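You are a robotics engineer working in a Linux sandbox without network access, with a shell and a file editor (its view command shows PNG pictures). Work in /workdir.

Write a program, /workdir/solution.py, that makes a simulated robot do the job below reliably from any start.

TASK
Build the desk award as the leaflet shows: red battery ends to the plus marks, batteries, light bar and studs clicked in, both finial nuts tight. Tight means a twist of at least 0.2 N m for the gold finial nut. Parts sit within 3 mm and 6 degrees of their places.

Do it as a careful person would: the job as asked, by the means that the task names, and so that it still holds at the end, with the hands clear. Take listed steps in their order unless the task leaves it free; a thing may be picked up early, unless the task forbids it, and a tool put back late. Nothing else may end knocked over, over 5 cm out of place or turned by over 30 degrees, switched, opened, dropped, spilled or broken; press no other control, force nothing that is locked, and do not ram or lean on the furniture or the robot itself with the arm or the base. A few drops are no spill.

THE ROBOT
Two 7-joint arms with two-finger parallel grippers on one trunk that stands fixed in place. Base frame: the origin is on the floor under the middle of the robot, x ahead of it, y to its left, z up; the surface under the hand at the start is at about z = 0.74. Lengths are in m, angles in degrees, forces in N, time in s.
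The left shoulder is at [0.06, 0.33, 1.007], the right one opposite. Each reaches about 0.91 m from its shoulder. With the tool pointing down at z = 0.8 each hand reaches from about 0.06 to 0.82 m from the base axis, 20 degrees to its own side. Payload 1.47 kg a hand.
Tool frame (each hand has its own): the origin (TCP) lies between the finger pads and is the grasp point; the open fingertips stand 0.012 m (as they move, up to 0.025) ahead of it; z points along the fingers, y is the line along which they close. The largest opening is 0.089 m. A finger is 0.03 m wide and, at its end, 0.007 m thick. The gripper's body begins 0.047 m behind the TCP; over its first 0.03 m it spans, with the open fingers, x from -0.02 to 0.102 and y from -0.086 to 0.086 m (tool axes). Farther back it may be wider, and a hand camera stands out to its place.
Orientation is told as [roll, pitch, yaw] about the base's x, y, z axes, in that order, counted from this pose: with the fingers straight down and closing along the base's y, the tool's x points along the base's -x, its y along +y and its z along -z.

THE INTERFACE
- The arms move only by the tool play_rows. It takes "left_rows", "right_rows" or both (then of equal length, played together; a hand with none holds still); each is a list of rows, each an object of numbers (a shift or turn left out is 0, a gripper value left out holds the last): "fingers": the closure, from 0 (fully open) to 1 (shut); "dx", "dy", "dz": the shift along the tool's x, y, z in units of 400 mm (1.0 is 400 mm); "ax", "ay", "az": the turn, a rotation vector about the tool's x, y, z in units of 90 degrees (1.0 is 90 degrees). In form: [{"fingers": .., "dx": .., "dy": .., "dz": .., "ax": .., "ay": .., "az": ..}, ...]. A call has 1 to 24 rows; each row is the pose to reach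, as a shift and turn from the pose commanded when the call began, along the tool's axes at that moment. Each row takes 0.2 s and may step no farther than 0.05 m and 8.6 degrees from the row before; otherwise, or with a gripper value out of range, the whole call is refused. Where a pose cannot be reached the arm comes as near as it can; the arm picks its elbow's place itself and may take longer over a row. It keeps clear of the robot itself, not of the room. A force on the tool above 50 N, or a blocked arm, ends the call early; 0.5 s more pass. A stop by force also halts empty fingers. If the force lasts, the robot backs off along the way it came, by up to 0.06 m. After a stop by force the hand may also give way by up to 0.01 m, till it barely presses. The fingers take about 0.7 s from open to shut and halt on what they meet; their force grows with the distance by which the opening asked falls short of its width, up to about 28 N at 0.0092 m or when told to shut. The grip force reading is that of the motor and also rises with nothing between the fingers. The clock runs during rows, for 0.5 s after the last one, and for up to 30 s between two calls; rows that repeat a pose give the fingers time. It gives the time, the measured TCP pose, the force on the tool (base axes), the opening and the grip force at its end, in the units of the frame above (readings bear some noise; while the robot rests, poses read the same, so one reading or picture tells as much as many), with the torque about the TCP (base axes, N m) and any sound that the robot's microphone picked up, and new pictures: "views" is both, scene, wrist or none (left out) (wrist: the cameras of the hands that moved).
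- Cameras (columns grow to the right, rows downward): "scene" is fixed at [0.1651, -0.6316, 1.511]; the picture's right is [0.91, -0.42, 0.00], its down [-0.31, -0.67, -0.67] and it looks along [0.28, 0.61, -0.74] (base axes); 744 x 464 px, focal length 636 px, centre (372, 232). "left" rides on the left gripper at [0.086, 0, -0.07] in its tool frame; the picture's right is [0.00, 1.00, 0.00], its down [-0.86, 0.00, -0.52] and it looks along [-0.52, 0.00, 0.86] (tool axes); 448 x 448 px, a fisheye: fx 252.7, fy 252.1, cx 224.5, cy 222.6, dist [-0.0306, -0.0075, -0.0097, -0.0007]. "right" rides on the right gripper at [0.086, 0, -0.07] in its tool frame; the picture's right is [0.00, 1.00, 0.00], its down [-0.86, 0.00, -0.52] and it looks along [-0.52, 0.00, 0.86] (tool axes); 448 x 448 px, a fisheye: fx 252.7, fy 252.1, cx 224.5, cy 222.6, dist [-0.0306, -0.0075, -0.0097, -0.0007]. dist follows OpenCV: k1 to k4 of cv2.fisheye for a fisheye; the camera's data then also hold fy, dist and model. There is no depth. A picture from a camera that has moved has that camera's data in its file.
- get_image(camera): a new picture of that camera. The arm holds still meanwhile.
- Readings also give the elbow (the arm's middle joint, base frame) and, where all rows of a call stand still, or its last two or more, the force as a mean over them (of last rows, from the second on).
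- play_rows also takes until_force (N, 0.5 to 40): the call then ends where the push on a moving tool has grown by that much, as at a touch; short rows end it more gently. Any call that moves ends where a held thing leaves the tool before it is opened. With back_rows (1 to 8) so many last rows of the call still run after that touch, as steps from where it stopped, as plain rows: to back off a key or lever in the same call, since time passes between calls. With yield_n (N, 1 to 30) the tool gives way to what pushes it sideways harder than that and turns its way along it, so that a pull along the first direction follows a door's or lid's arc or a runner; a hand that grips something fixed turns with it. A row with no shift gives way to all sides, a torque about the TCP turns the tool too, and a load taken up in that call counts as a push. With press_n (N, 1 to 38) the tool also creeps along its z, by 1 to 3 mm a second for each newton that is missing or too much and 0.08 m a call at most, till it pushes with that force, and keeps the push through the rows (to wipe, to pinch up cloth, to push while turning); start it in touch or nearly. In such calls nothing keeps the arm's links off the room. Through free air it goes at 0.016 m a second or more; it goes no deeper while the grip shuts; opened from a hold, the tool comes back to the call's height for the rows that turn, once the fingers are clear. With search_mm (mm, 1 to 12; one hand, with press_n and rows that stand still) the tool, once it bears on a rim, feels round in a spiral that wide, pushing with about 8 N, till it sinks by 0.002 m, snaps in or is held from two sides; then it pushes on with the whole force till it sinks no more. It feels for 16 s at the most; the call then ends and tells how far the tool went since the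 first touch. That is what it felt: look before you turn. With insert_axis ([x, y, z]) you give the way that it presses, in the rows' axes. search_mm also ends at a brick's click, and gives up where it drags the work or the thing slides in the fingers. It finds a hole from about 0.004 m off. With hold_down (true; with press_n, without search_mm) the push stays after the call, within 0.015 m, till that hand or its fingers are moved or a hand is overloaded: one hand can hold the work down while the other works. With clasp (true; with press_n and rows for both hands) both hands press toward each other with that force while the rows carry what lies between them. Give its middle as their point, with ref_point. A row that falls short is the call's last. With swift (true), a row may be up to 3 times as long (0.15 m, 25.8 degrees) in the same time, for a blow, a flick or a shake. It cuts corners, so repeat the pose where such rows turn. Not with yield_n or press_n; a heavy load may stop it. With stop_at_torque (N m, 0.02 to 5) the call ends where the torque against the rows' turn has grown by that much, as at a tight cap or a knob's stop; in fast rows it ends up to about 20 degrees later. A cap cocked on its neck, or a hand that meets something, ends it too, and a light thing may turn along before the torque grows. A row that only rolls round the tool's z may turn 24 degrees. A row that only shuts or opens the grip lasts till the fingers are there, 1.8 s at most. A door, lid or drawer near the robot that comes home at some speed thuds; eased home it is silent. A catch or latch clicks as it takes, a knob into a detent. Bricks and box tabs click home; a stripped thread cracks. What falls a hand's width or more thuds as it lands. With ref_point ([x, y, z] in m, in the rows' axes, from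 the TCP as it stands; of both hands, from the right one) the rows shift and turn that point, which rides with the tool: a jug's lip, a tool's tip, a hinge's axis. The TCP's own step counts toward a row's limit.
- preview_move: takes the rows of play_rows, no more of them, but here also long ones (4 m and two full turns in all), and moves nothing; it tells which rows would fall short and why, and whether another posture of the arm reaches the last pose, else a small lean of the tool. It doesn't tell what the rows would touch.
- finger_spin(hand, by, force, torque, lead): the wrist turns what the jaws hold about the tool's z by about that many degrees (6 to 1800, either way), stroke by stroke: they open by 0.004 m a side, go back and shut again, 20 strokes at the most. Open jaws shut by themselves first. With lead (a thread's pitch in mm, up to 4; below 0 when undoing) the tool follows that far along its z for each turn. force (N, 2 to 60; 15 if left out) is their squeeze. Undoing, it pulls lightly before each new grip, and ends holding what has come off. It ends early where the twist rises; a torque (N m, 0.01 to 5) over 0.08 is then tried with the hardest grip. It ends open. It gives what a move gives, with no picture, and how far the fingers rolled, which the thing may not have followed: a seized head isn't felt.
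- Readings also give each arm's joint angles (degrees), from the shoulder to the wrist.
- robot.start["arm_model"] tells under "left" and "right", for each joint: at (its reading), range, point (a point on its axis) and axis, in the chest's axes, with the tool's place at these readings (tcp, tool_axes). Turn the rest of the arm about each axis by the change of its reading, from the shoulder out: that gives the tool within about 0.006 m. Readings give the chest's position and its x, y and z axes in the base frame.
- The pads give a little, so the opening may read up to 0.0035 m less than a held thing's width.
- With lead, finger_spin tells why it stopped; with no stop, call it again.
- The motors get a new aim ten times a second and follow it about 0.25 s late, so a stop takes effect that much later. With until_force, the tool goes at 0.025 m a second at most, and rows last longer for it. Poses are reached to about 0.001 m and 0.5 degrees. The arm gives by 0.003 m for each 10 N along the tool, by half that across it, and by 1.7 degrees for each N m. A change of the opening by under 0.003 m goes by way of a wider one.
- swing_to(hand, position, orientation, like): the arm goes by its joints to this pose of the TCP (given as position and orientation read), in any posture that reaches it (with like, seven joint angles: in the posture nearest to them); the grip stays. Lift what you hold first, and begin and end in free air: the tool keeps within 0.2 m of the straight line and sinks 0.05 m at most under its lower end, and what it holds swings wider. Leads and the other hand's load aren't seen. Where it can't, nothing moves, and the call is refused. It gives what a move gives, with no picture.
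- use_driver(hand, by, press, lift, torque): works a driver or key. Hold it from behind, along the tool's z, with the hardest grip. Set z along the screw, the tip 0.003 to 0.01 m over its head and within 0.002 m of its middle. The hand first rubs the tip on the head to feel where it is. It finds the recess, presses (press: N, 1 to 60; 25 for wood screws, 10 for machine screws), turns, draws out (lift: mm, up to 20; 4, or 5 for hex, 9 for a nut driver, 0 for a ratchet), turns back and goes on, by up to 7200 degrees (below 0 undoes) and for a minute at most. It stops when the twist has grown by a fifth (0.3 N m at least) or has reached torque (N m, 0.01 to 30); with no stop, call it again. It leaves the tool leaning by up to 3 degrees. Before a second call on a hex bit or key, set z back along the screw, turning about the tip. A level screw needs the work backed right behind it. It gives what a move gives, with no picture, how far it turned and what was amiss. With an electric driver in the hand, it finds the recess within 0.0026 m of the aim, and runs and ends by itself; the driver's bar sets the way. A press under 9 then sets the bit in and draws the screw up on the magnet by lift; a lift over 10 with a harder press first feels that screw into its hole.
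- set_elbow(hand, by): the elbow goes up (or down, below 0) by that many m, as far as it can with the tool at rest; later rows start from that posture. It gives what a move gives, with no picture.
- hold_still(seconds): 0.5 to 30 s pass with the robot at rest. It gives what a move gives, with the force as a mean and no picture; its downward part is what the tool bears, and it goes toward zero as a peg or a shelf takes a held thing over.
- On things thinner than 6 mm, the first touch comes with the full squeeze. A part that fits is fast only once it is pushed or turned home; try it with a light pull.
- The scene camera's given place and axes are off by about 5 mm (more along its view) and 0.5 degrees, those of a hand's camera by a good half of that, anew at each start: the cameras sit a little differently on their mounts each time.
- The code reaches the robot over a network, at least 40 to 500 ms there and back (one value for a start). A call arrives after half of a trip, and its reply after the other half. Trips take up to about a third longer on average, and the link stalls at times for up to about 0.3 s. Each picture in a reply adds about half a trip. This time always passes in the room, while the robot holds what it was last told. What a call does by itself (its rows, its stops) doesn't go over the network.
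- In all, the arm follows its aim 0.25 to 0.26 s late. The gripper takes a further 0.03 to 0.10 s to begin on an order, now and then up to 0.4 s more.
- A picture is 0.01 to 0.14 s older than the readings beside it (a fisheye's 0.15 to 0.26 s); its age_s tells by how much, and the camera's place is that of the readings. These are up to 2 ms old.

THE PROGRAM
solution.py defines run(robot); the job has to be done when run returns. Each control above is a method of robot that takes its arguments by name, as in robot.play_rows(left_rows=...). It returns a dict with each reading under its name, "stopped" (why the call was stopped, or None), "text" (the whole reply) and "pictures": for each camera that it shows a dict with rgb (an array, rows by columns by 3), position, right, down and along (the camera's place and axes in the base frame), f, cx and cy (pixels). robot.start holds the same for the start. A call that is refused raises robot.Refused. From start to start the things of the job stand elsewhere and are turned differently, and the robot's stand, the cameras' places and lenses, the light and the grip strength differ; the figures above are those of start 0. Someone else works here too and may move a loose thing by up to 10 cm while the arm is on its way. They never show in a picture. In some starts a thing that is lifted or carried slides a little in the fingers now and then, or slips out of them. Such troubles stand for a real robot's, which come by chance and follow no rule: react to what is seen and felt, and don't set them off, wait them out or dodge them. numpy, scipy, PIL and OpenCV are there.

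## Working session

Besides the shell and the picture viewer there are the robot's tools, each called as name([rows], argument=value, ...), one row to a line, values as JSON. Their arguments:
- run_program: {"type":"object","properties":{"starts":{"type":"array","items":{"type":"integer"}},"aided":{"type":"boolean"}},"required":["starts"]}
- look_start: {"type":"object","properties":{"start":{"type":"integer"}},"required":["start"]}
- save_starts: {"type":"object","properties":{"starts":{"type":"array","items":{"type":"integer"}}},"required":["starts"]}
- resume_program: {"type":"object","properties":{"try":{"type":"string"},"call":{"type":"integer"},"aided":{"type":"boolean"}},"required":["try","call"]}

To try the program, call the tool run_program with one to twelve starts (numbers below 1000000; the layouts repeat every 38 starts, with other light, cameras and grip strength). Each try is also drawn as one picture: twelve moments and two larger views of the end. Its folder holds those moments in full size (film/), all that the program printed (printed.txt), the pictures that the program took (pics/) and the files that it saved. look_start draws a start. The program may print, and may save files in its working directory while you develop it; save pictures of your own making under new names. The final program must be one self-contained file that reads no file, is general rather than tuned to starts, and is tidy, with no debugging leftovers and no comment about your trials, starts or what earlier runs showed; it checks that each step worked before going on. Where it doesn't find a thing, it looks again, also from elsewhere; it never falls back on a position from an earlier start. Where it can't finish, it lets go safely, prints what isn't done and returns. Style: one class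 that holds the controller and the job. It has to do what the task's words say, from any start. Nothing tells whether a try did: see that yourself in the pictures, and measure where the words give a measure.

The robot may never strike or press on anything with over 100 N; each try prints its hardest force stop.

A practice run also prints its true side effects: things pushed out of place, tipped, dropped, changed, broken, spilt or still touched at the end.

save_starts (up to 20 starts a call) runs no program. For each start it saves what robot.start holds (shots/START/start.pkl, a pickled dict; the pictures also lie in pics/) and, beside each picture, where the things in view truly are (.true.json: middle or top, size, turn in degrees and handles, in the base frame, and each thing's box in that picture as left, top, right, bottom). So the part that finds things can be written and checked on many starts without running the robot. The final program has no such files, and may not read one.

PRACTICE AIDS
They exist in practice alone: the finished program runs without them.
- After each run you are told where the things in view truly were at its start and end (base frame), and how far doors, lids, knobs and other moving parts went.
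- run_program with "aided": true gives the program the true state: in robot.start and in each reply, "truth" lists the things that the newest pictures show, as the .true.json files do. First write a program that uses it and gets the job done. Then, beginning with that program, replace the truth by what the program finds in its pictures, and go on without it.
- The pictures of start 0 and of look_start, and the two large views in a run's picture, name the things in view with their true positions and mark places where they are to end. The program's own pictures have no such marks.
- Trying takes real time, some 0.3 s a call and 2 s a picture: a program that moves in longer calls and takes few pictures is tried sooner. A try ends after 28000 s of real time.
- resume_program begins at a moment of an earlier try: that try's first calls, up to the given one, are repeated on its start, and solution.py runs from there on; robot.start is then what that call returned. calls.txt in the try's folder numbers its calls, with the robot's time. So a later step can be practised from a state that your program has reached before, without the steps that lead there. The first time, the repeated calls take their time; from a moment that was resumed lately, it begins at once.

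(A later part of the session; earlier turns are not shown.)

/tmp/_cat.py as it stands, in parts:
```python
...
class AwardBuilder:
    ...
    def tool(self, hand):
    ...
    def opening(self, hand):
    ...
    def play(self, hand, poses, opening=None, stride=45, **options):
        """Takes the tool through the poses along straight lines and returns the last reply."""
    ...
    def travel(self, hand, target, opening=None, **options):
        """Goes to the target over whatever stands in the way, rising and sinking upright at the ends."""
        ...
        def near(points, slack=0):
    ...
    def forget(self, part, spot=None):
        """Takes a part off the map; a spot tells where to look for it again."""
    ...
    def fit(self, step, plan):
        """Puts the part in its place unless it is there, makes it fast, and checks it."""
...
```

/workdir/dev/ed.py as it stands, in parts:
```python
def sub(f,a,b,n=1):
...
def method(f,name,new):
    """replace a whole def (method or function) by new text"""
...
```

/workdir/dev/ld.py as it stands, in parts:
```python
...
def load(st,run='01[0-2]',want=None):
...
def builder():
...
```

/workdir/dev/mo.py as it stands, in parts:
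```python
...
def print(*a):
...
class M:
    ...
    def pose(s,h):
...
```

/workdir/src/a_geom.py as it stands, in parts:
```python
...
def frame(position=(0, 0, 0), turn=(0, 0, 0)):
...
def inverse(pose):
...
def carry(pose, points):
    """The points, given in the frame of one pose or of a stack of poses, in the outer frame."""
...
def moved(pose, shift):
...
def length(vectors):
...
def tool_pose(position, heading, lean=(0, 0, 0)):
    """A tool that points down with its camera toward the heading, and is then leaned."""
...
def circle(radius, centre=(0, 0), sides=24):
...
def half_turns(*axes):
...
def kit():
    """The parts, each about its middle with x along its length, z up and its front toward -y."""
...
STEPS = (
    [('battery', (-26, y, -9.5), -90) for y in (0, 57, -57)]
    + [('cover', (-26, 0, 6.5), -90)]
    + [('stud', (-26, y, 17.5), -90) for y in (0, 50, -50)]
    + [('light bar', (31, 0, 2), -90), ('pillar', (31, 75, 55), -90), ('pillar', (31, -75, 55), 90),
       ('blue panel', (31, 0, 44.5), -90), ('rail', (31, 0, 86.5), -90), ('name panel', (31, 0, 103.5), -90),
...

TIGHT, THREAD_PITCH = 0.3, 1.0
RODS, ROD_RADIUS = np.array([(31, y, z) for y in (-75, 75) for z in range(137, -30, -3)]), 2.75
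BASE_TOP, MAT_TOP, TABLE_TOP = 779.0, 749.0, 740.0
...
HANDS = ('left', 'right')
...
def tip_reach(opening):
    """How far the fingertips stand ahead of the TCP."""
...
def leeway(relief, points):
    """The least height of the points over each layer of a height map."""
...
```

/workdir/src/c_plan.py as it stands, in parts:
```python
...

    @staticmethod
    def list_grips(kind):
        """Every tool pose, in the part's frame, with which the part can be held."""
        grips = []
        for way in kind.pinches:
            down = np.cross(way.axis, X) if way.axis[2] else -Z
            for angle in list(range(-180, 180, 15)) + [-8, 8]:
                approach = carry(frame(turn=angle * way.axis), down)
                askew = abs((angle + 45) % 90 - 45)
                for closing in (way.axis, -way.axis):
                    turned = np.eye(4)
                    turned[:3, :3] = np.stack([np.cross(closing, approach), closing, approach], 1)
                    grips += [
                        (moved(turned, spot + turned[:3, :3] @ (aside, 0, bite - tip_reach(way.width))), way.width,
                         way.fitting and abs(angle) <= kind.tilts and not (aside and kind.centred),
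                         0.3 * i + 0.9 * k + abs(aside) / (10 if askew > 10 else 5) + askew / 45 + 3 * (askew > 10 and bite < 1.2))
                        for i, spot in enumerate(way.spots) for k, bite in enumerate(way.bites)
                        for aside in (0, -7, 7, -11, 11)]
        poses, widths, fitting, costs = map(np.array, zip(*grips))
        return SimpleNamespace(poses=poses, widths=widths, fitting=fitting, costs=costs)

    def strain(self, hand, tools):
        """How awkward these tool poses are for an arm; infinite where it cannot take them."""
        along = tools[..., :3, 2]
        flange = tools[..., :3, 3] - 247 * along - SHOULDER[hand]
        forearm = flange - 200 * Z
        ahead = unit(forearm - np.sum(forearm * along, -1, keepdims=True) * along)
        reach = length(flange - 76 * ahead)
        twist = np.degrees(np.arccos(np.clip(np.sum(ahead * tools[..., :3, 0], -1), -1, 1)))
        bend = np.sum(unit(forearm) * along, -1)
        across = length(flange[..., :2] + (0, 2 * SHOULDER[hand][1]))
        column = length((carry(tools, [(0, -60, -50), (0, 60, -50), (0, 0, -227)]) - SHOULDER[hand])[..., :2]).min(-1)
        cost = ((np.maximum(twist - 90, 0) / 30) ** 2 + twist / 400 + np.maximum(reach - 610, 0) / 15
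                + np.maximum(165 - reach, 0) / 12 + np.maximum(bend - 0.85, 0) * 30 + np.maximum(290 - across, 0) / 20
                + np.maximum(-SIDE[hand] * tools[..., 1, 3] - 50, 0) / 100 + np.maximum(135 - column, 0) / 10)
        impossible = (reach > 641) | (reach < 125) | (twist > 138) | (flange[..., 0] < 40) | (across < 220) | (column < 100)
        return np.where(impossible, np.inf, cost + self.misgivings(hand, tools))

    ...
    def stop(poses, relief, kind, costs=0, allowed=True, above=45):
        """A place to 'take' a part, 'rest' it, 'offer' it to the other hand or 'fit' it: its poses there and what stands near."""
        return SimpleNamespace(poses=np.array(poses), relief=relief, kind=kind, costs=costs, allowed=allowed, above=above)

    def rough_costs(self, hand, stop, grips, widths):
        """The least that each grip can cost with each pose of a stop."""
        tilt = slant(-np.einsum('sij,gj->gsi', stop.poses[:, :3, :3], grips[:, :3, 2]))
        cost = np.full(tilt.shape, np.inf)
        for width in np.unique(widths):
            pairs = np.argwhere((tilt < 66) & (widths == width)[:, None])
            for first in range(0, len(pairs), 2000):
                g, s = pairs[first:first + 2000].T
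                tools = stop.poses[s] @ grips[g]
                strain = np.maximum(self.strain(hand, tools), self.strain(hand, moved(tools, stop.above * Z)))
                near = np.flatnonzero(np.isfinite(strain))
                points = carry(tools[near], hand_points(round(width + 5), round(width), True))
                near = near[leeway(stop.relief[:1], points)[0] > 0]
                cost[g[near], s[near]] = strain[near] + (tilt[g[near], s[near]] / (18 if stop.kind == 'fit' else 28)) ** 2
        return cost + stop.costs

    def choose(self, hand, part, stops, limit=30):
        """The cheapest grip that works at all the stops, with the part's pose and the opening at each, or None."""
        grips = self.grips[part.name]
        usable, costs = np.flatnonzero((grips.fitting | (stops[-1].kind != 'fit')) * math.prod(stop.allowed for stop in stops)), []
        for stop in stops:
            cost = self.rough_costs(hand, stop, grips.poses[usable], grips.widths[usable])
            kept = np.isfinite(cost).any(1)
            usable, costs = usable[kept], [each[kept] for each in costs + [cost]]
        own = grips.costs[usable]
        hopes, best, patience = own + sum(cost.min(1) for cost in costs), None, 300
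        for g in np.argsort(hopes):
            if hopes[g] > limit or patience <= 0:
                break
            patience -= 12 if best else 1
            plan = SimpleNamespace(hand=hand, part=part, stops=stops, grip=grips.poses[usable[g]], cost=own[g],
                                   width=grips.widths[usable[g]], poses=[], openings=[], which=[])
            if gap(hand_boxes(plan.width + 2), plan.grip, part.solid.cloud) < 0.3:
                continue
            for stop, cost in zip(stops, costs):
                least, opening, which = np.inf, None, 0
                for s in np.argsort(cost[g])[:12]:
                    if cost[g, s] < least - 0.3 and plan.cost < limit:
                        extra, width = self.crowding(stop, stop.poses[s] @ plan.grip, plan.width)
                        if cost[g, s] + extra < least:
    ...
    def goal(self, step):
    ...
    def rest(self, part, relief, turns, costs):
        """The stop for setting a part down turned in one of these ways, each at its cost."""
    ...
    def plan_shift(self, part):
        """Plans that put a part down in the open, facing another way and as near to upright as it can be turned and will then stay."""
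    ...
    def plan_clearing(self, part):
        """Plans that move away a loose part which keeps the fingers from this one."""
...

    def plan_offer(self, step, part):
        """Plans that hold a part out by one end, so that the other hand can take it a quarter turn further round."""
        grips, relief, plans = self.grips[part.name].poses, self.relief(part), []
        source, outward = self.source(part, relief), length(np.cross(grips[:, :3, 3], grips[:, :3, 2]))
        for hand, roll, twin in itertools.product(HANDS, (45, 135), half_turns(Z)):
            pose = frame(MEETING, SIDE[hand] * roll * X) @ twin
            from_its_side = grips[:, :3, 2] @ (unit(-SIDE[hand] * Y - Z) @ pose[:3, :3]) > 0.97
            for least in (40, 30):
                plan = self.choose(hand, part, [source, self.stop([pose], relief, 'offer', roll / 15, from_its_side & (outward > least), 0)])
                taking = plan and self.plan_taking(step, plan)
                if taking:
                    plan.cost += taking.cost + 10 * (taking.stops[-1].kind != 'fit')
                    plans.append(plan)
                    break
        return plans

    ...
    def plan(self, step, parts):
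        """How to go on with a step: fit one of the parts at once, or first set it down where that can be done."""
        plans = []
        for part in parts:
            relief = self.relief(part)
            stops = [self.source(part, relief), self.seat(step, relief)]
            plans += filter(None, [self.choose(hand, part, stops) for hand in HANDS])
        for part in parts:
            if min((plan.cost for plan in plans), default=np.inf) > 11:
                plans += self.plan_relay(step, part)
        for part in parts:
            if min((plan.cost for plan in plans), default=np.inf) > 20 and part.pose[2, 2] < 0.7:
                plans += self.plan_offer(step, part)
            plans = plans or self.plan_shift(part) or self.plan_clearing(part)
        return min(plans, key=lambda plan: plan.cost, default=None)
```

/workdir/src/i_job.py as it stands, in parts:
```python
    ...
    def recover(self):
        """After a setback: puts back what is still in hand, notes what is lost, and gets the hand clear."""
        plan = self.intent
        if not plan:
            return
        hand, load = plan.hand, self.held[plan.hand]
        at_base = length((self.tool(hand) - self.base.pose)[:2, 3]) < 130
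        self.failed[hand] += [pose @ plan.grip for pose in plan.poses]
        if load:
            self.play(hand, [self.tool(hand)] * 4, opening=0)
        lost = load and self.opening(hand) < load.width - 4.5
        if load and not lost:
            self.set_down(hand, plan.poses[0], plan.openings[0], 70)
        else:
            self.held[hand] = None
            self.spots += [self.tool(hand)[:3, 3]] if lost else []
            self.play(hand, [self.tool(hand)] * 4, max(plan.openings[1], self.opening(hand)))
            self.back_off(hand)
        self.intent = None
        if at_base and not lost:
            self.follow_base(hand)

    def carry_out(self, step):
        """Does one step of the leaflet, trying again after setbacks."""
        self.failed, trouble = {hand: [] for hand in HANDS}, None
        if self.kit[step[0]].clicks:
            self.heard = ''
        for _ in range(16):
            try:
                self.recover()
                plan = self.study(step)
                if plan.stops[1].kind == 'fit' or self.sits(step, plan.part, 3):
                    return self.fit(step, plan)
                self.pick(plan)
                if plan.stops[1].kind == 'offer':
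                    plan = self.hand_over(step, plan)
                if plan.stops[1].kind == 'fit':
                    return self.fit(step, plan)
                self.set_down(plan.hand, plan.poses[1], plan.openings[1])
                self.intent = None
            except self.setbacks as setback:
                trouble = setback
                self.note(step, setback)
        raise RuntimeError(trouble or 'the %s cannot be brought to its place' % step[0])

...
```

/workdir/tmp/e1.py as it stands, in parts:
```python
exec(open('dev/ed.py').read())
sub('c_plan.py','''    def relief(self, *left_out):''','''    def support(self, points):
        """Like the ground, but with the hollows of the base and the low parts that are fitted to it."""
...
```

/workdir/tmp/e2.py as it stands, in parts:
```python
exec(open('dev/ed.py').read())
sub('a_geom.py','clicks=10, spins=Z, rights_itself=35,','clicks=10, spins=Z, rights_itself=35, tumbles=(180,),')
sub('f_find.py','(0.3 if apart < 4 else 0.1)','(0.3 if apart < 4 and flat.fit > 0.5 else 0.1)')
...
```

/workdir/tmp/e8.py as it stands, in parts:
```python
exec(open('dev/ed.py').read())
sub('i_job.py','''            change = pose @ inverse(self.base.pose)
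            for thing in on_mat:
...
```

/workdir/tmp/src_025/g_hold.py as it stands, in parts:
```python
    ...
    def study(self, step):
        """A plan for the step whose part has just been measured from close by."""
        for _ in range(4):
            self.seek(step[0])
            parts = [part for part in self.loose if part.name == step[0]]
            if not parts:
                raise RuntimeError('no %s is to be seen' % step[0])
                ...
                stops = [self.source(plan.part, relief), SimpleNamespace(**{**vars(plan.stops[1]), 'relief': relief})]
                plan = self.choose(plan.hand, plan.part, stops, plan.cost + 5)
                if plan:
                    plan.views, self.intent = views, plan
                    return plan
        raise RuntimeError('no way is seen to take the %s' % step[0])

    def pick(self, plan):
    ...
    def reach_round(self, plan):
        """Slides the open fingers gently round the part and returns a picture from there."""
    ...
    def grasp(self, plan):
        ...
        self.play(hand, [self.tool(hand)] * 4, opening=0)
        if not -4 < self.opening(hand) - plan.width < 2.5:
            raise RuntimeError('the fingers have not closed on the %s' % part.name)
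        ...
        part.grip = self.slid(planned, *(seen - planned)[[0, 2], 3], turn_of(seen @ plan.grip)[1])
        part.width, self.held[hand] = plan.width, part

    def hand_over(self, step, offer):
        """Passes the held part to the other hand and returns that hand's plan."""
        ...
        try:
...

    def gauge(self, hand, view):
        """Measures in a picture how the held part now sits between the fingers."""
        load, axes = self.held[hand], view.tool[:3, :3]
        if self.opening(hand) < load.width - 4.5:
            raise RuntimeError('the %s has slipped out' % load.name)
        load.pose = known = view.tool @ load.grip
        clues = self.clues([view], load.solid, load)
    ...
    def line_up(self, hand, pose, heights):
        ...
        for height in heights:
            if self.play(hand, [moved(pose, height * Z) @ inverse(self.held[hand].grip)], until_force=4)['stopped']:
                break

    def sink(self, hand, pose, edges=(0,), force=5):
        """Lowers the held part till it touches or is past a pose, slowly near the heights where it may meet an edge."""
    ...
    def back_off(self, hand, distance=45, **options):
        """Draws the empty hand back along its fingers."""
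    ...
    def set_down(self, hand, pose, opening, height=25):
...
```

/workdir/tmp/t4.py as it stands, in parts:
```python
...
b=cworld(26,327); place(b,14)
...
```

```bash
cd /workdir; cat > tmp/e9.py <<'EOF'
exec(open('dev/ed.py').read())
sub('c_plan.py','''    def strain(self, hand, tools):''','''    @staticmethod
    def rough_grips(part):
        """Grips from above on whatever stands out of a part as it lies; it may turn as the fingers close on it."""
        cloud, grips = part.solid.cloud[::1 + len(part.solid.cloud) // 1000], []
        leans = [(0, 0, 0)] + [tilt * np.append(axis, 0) for axis in circle(1, sides=8) for tilt in (12, 25)]
        for heading, lean in itertools.product(range(0, 180, 10), leans):
            turn = inverse(moved(part.pose, -part.pose[:3, 3])) @ tool_pose((0, 0, 0), heading, lean)
            points = cloud @ turn[:3, :3]
            for x, depth in itertools.product(np.array([0, -0.7, 0.7]) * points[:, 0].max(), (6, 11, 20)):
                strip = points[np.abs(points[:, 0] - x) < 15]
                tip = strip[:, 2].min() + depth
                strip = strip[strip[:, 2] < tip]
                low, high = strip[:, 1].min(), strip[:, 1].max()
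                one, other = strip[strip[:, 1] < low + 0.8].mean(0), strip[strip[:, 1] > high - 0.8].mean(0)
                on_tips = np.count_nonzero(tip - np.array([one[2], other[2]]) < 1.3)
                if 5 < high - low < 72 and on_tips < 2 and length((one - other)[::2]) < high - low:
                    width, middle = 2 * math.ceil((high - low) / 2), (one + other) / 2
                    cost = 3 * on_tips + 6 * length((one - other)[::2]) / width + (abs(middle[0] - x) + length(middle[:2]) / 3 + 30 / depth) / 4
                    grip = turn @ frame((x, (low + high) / 2, tip - tip_reach(width)))
                    grips += [(grip @ twin, width, False, cost) for twin in half_turns(Z)]
        poses, widths, fitting, costs = map(np.array, zip(*grips))
        return SimpleNamespace(poses=poses, widths=widths, fitting=fitting, costs=costs)

    def strain(self, hand, tools):''')
sub('c_plan.py','''    def choose(self, hand, part, stops, limit=30):''','''    def choose(self, hand, part, stops, limit=30, rough_grips=None):''')
sub('c_plan.py','''        grips = self.grips[part.name]
        usable''','''        grips = rough_grips or self.grips[part.name]
        usable''')
sub('c_plan.py','''width=grips.widths[usable[g]], poses=[], openings=[], which=[])''','''width=grips.widths[usable[g]], poses=[], openings=[], which=[], rough=bool(rough_grips))''')
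sub('c_plan.py','''    def plan_offer(self, step, part):''','''    def plan_rescue(self, part, hands=HANDS):
        """Plans that lift a part out of a corner by any hold that it offers, and put it down in the open."""
        relief, grips = self.relief(part), self.rough_grips(part)
        stops = [self.stop([part.pose], relief, 'take'), self.rest(part, relief, [moved(part.pose, -part.pose[:3, 3])], [0])]
        return list(filter(None, [self.choose(hand, part, stops, 40, grips) for hand in hands]))

    def plan_offer(self, step, part):''')
sub('c_plan.py','plans or self.plan_shift(part) or self.plan_clearing(part)','plans or self.plan_shift(part) or self.plan_clearing(part) or self.plan_rescue(part)')
sub('c_plan.py','rough_costs','least_costs',0)
sub('g_hold.py','''                plan = self.choose(plan.hand, plan.part, stops, plan.cost + 5)
                if plan:
                    plan.views, self.intent = views, plan
                    return plan
''','''                plans = self.plan_rescue(plan.part, [plan.hand]) if plan.rough else [self.choose(plan.hand, plan.part, stops, plan.cost + 5)]
                for plan in filter(None, plans):
                    plan.views, self.intent = views, plan
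                    return plan
''')
sub('g_hold.py','''        if not -4 < self.opening(hand) - plan.width < 2.5:''','''        part.width = THINNEST if plan.rough else plan.width
        if not part.width - 4 < self.opening(hand) < plan.width + 2.5:''')
sub('g_hold.py','part.width, self.held[hand] = plan.width, part','self.held[hand] = part')
sub('a_geom.py','TIGHT, THREAD_PITCH = 0.3, 1.0','TIGHT, THREAD_PITCH, THINNEST = 0.3, 1.0, 6')
sub('g_hold.py','''        if self.opening(hand) < load.width - 4.5:
            raise RuntimeError('the %s has slipped out' % load.name)
        load.pose''','''        self.feel_load(hand)
        load.pose''')
sub('g_hold.py','''    def gauge(self, hand, view):''','''    def has_lost(self, hand):
        return self.opening(hand) < self.held[hand].width - 4.5

    def feel_load(self, hand):
        if self.has_lost(hand):
            raise RuntimeError('the %s has slipped out' % self.held[hand].name)

    def gauge(self, hand, view):''')
sub('g_hold.py','''until_force=4)['stopped']:
                break
''','''until_force=4)['stopped']:
                break
        self.feel_load(hand)
''')
sub('i_job.py','lost = load and self.opening(hand) < load.width - 4.5','lost = load and self.has_lost(hand)')
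EOF
python tmp/e9.py
cat > dev/t_gap.py <<'EOF'
# parts lying at random near the base's walls / behind it: is there a plan?
exec(open('/workdir/dev/ld.py').read())
for seed in eval(sys.argv[1]):
    rng=np.random.default_rng(seed); b=builder(); b.base.pose=frame((rng.choice([425,475,525,575]),rng.choice([-70,-20,30,80,130]),BASE_TOP))
    n=int(rng.choice([1,2,4,5,6,7,8,9,11,12,13,14,15,16])); step=STEPS[n]; b.failed={h:[] for h in HANDS}
    b.placed=[SimpleNamespace(name=s[0],solid=b.kit[s[0]].solid,pose=b.goal(s)) for s in STEPS[:n]]
    solid=b.kit[step[0]].solid; R=b.relief()
    while True:
        side=frame(turn=[0*X,90*X,-90*X,180*X][rng.integers(4)]) if step[0] not in('pillar','name panel','crest') else frame(turn=90*X)
        if step[0]=='nut' and side[2,2]<.5: side=frame(turn=rng.choice([90,133])*X)
        if step[0]=='stud' and abs(side[2,2])<.5: continue
        p=frame((*(b.base.pose[:2,3]+rng.uniform((62,-150),(125,150))),0),rng.uniform(0,360)*Z)@side
        p[2,3]=MAT_TOP-carry(p,solid.corners)[:,2].min()
        if leeway(R[:1],carry(p,solid.cloud))[0]>-1.5: break
    part=SimpleNamespace(name=step[0],solid=solid,pose=p); b.loose=[part]; t0=time.time()
    pl=b.plan(step,[part])
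    print(seed,step[0],(p-b.base.pose)[:2,3].round().astype(int).tolist(),'bx%d'%b.base.pose[0,3],'NONE' if not pl else ('ROUGH' if pl.rough else pl.stops[1].kind)+' %.0f w%d'%(pl.cost,pl.width),'%.0fs'%(time.time()-t0),flush=True)
EOF
timeout 100 python tmp/t4.py | tail -3; time dev/par.sh dev/t_gap.py 0 80 > tmp/gap.txt; grep -c . tmp/gap.txt; grep "NONE\|ROUGH\|Error" tmp/gap.txt
```

```text
 [ 9.2000e-01  3.4000e-01  2.1000e-01 -1.1407e+02]
 [ 2.0000e-01  7.0000e-02 -9.8000e-01  8.1343e+02]
 [ 0.0000e+00  0.0000e+00  0.0000e+00  1.0000e+00]]
80
4 nut [92, -21] bx525 NONE 1s
6 pillar [90, -24] bx475 ROUGH 11 w28 2s
24 beam [78, 49] bx475 ROUGH 9 w70 1s
32 nut [82, 56] bx575 NONE 1s
50 beam [99, -125] bx575 ROUGH 7 w16 2s
64 nut [88, 17] bx525 NONE 1s
72 rail [98, -134] bx575 ROUGH 8 w30 1s
7 name panel [94, -1] bx575 NONE 1s
9 nut [111, 65] bx475 ROUGH 4 w28 1s
11 crest [100, -141] bx425 ROUGH 11 w30 1s
15 name panel [85, 26] bx575 NONE 1s
25 crest [97, 2] bx525 NONE 1s
29 rail [101, -81] bx575 ROUGH 14 w32 1s
49 crest [87, 37] bx425 NONE 1s
51 nut [108, -23] bx475 NONE 1s
55 beam [105, -117] bx575 ROUGH 14 w28 1s
57 crest [97, 44] bx425 NONE 1s
63 nut [94, -90] bx475 ROUGH 4 w32 1s
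79 nut [92, -38] bx425 NONE 1sTraceback (most recent call last):
  File "/workdir/tmp/t4.py", line 9, in <module>
    t0=time.time(); show(b.plan(STEPS[14],[f])); print(time.time()-t0)
                    ~~~~^^^^^^^^^^^^^^^^^^^^^^^
  File "/workdir/tmp/t4.py", line 7, in show
    t=p.poses[0]@p.grip
      ^^^^^^^
AttributeError: 'NoneType' object has no attribute 'poses'

real	0m38.733s
user	1m13.618s
sys	0m2.012s
```

```bash
cd /workdir; cat > tmp/e10.py <<'EOF'
exec(open('dev/ed.py').read())
method('c_plan.py','plan_rescue','''
    def plan_rescue(self, part, hands=HANDS):
        """Plans that bring a part out of a corner: lifted by any hold that it offers, or else pushed along the back of the base."""
        relief, grips = self.relief(part), self.rough_grips(part)
        source, rest = self.stop([part.pose], relief, 'take'), self.rest(part, relief, [moved(part.pose, -part.pose[:3, 3])], [0])
        plans = [self.choose(hand, part, [source, rest], 40, grips) for hand in hands]
        if not any(plans) and part.pose[0, 3] > self.base.pose[0, 3] + 60:
            for side in (1, -1):
                distance = 150 - side * (part.pose - self.base.pose)[1, 3]
                end = self.stop([moved(part.pose, side * max(distance, 40) * Y)], relief, 'sweep', distance / 30)
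                plans += [self.choose(hand, part, [source, end], 40, self.pushes(part, side)) for hand in hands]
        return list(filter(None, plans))
''')
sub('c_plan.py','''    def strain(self, hand, tools):''','''    @staticmethod
    def pushes(part, side):
        """Tool poses, listed like grips, that put the shut fingers behind a part to push it to the left or right."""
        cloud, poses, costs = carry(part.pose, part.solid.cloud), [], []
        middle, rear = cloud.mean(0), (side * cloud[:, 1]).min() - 23
        for heading, tilt, aside, rise in itertools.product((-110, -90, -70, 70, 90, 110), range(0, 26, 4), range(-12, 13, 2), (-1, -4)):
            tip = tool_pose((middle[0] + aside, side * rear, max(middle[2] + rise, MAT_TOP + 3 - rise / 2)), heading, tilt * Y)
            poses.append(inverse(part.pose) @ tip @ frame(-tip_reach(0) * Z))
            costs.append(abs(aside) / 2 + abs(abs(heading) - 90) / 20 + rise / 3)
        return SimpleNamespace(poses=np.array(poses), widths=np.zeros(len(poses)), fitting=False, costs=np.array(costs))

    def strain(self, hand, tools):''')
sub('c_plan.py',"usable, costs = np.flatnonzero((grips.fitting | (stops[-1].kind != 'fit')) * math.prod(stop.allowed for stop in stops)), []","usable, costs = np.flatnonzero((grips.fitting | (stops[-1].kind != 'fit')) * math.prod(stop.allowed for stop in stops)), []")
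sub('c_plan.py',"        return SimpleNamespace(poses=np.array(poses), widths=np.zeros(len(poses)), fitting=False, costs=np.array(costs))","        return SimpleNamespace(poses=np.array(poses), widths=np.zeros(len(poses)), fitting=np.zeros(len(poses), bool), costs=np.array(costs))")
sub('c_plan.py',"""'offer' it to the other hand or 'fit' it: its poses there and what stands near.""","""'offer' it to the other hand, 'sweep' it to or 'fit' it, with what stands near.""")
sub('g_hold.py','''    def hand_over(self, step, offer):''','''    def sweep(self, plan):
        """Pushes a part lightly along the mat with the fingertips; where it ends up has to be seen."""
        hand, (start, end) = plan.hand, (pose @ plan.grip for pose in plan.poses)
        self.travel(hand, start @ frame(-25 * Z), min(plan.openings))
        self.reach_round(plan)
        self.forget(plan.part, (plan.poses[0] + 2 * plan.poses[1])[:3, 3] / 3)
        self.play(hand, [moved(self.tool(hand), (end - start)[:3, 3])], stride=8, until_force=6)
        self.back_off(hand)

    def hand_over(self, step, offer):''')
sub('g_hold.py','''                plans = self.plan_rescue(plan.part, [plan.hand]) if plan.rough else [self.choose(plan.hand, plan.part, stops, plan.cost + 5)]
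                for plan in filter(None, plans):
                    plan.views, self.intent = views, plan
                    return plan
''','''                if plan.rough:
                    plan = min(self.plan_rescue(plan.part, [plan.hand]), key=lambda plan: plan.cost, default=None)
                else:
                    plan = self.choose(plan.hand, plan.part, stops, plan.cost + 5)
                if plan:
                    plan.views, self.intent = views, plan
                    return plan
''')
sub('i_job.py','''                self.pick(plan)
                if plan.stops[1].kind == 'offer':
                    plan = self.hand_over(step, plan)
                if plan.stops[1].kind == 'fit':
                    return self.fit(step, plan)
                self.set_down(plan.hand, plan.poses[1], plan.openings[1])
''','''                if plan.stops[1].kind == 'sweep':
                    self.sweep(plan)
                else:
                    self.pick(plan)
                    if plan.stops[1].kind == 'offer':
                        plan = self.hand_over(step, plan)
                    if plan.stops[1].kind == 'fit':
                        return self.fit(step, plan)
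                    self.set_down(plan.hand, plan.poses[1], plan.openings[1])
''')
sub('dev/t_gap.py',"('ROUGH' if pl.rough else pl.stops[1].kind)","('ROUGH'*pl.rough+pl.stops[1].kind)")
EOF
python tmp/e10.py; timeout 100 python tmp/t4.py | tail -2; time dev/par.sh dev/t_gap.py 0 120 > tmp/gap.txt; grep -c . tmp/gap.txt; grep "NONE\|ROUGHsw\|Error" tmp/gap.txt
```

```text
right sweep 15.4 w 0.0 grip [-30. -15. -50.] [ 0.74  0.63 -0.23] lean 0 askew 0 [7, 5] rest tilt 76
1.5554609298706055
120
4 nut [92, -21] bx525 ROUGHsweep 18 w0 1s
32 nut [82, 56] bx575 NONE 1s
64 nut [88, 17] bx525 NONE 1s
92 nut [84, -50] bx475 NONE 1s
96 crest [97, -3] bx575 NONE 1s
7 name panel [94, -1] bx575 NONE 2s
15 name panel [85, 26] bx575 NONE 1s
25 crest [97, 2] bx525 NONE 1s
49 crest [87, 37] bx425 NONE 1s
51 nut [108, -23] bx475 ROUGHsweep 12 w0 2s
57 crest [97, 44] bx425 NONE 1s
79 nut [92, -38] bx425 NONE 2s
105 nut [94, -31] bx475 NONE 2s
107 nut [108, -3] bx425 ROUGHsweep 13 w0 2s
real	1m8.328s
user	1m58.703s
sys	0m2.567s
```

```bash
cd /workdir && ls && ls runs | tail -15 && cat dev/mk.sh && wc -l src/*.py
```

```text
__pycache__
dev
pics
runs
shots
solution.py
src
start0
tmp
025_start313
025_start314
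025_start315
026_start316
026_start317
026_start318
026_start319
026_start320
026_start321
026_start322
026_start323
026_start324
026_start325
026_start326
026_start327
#!/bin/bash
# mk.sh [epilogue]  -> solution.py
cd /workdir
if [ -z "$1" ]; then cat src/[a-z]_*.py > solution.py
else (echo "import os; os.environ['OMP_NUM_THREADS']=os.environ['OPENBLAS_NUM_THREADS']='1'"; cat src/[a-y]_*.py dev/devbase.py dev/epi_$1.py; [ -n "$2" ] && echo "ONLY=$2") > solution.py; fi
python -m py_compile solution.py && wc -l solution.py
   394 src/a_geom.py
   180 src/a_pict.py
   142 src/b_motion.py
   365 src/c_plan.py
    81 src/d_look.py
    81 src/e_see.py
   240 src/f_find.py
   183 src/g_hold.py
   161 src/h_fit.py
   117 src/i_job.py
     4 src/z_run.py
  1948 total
```

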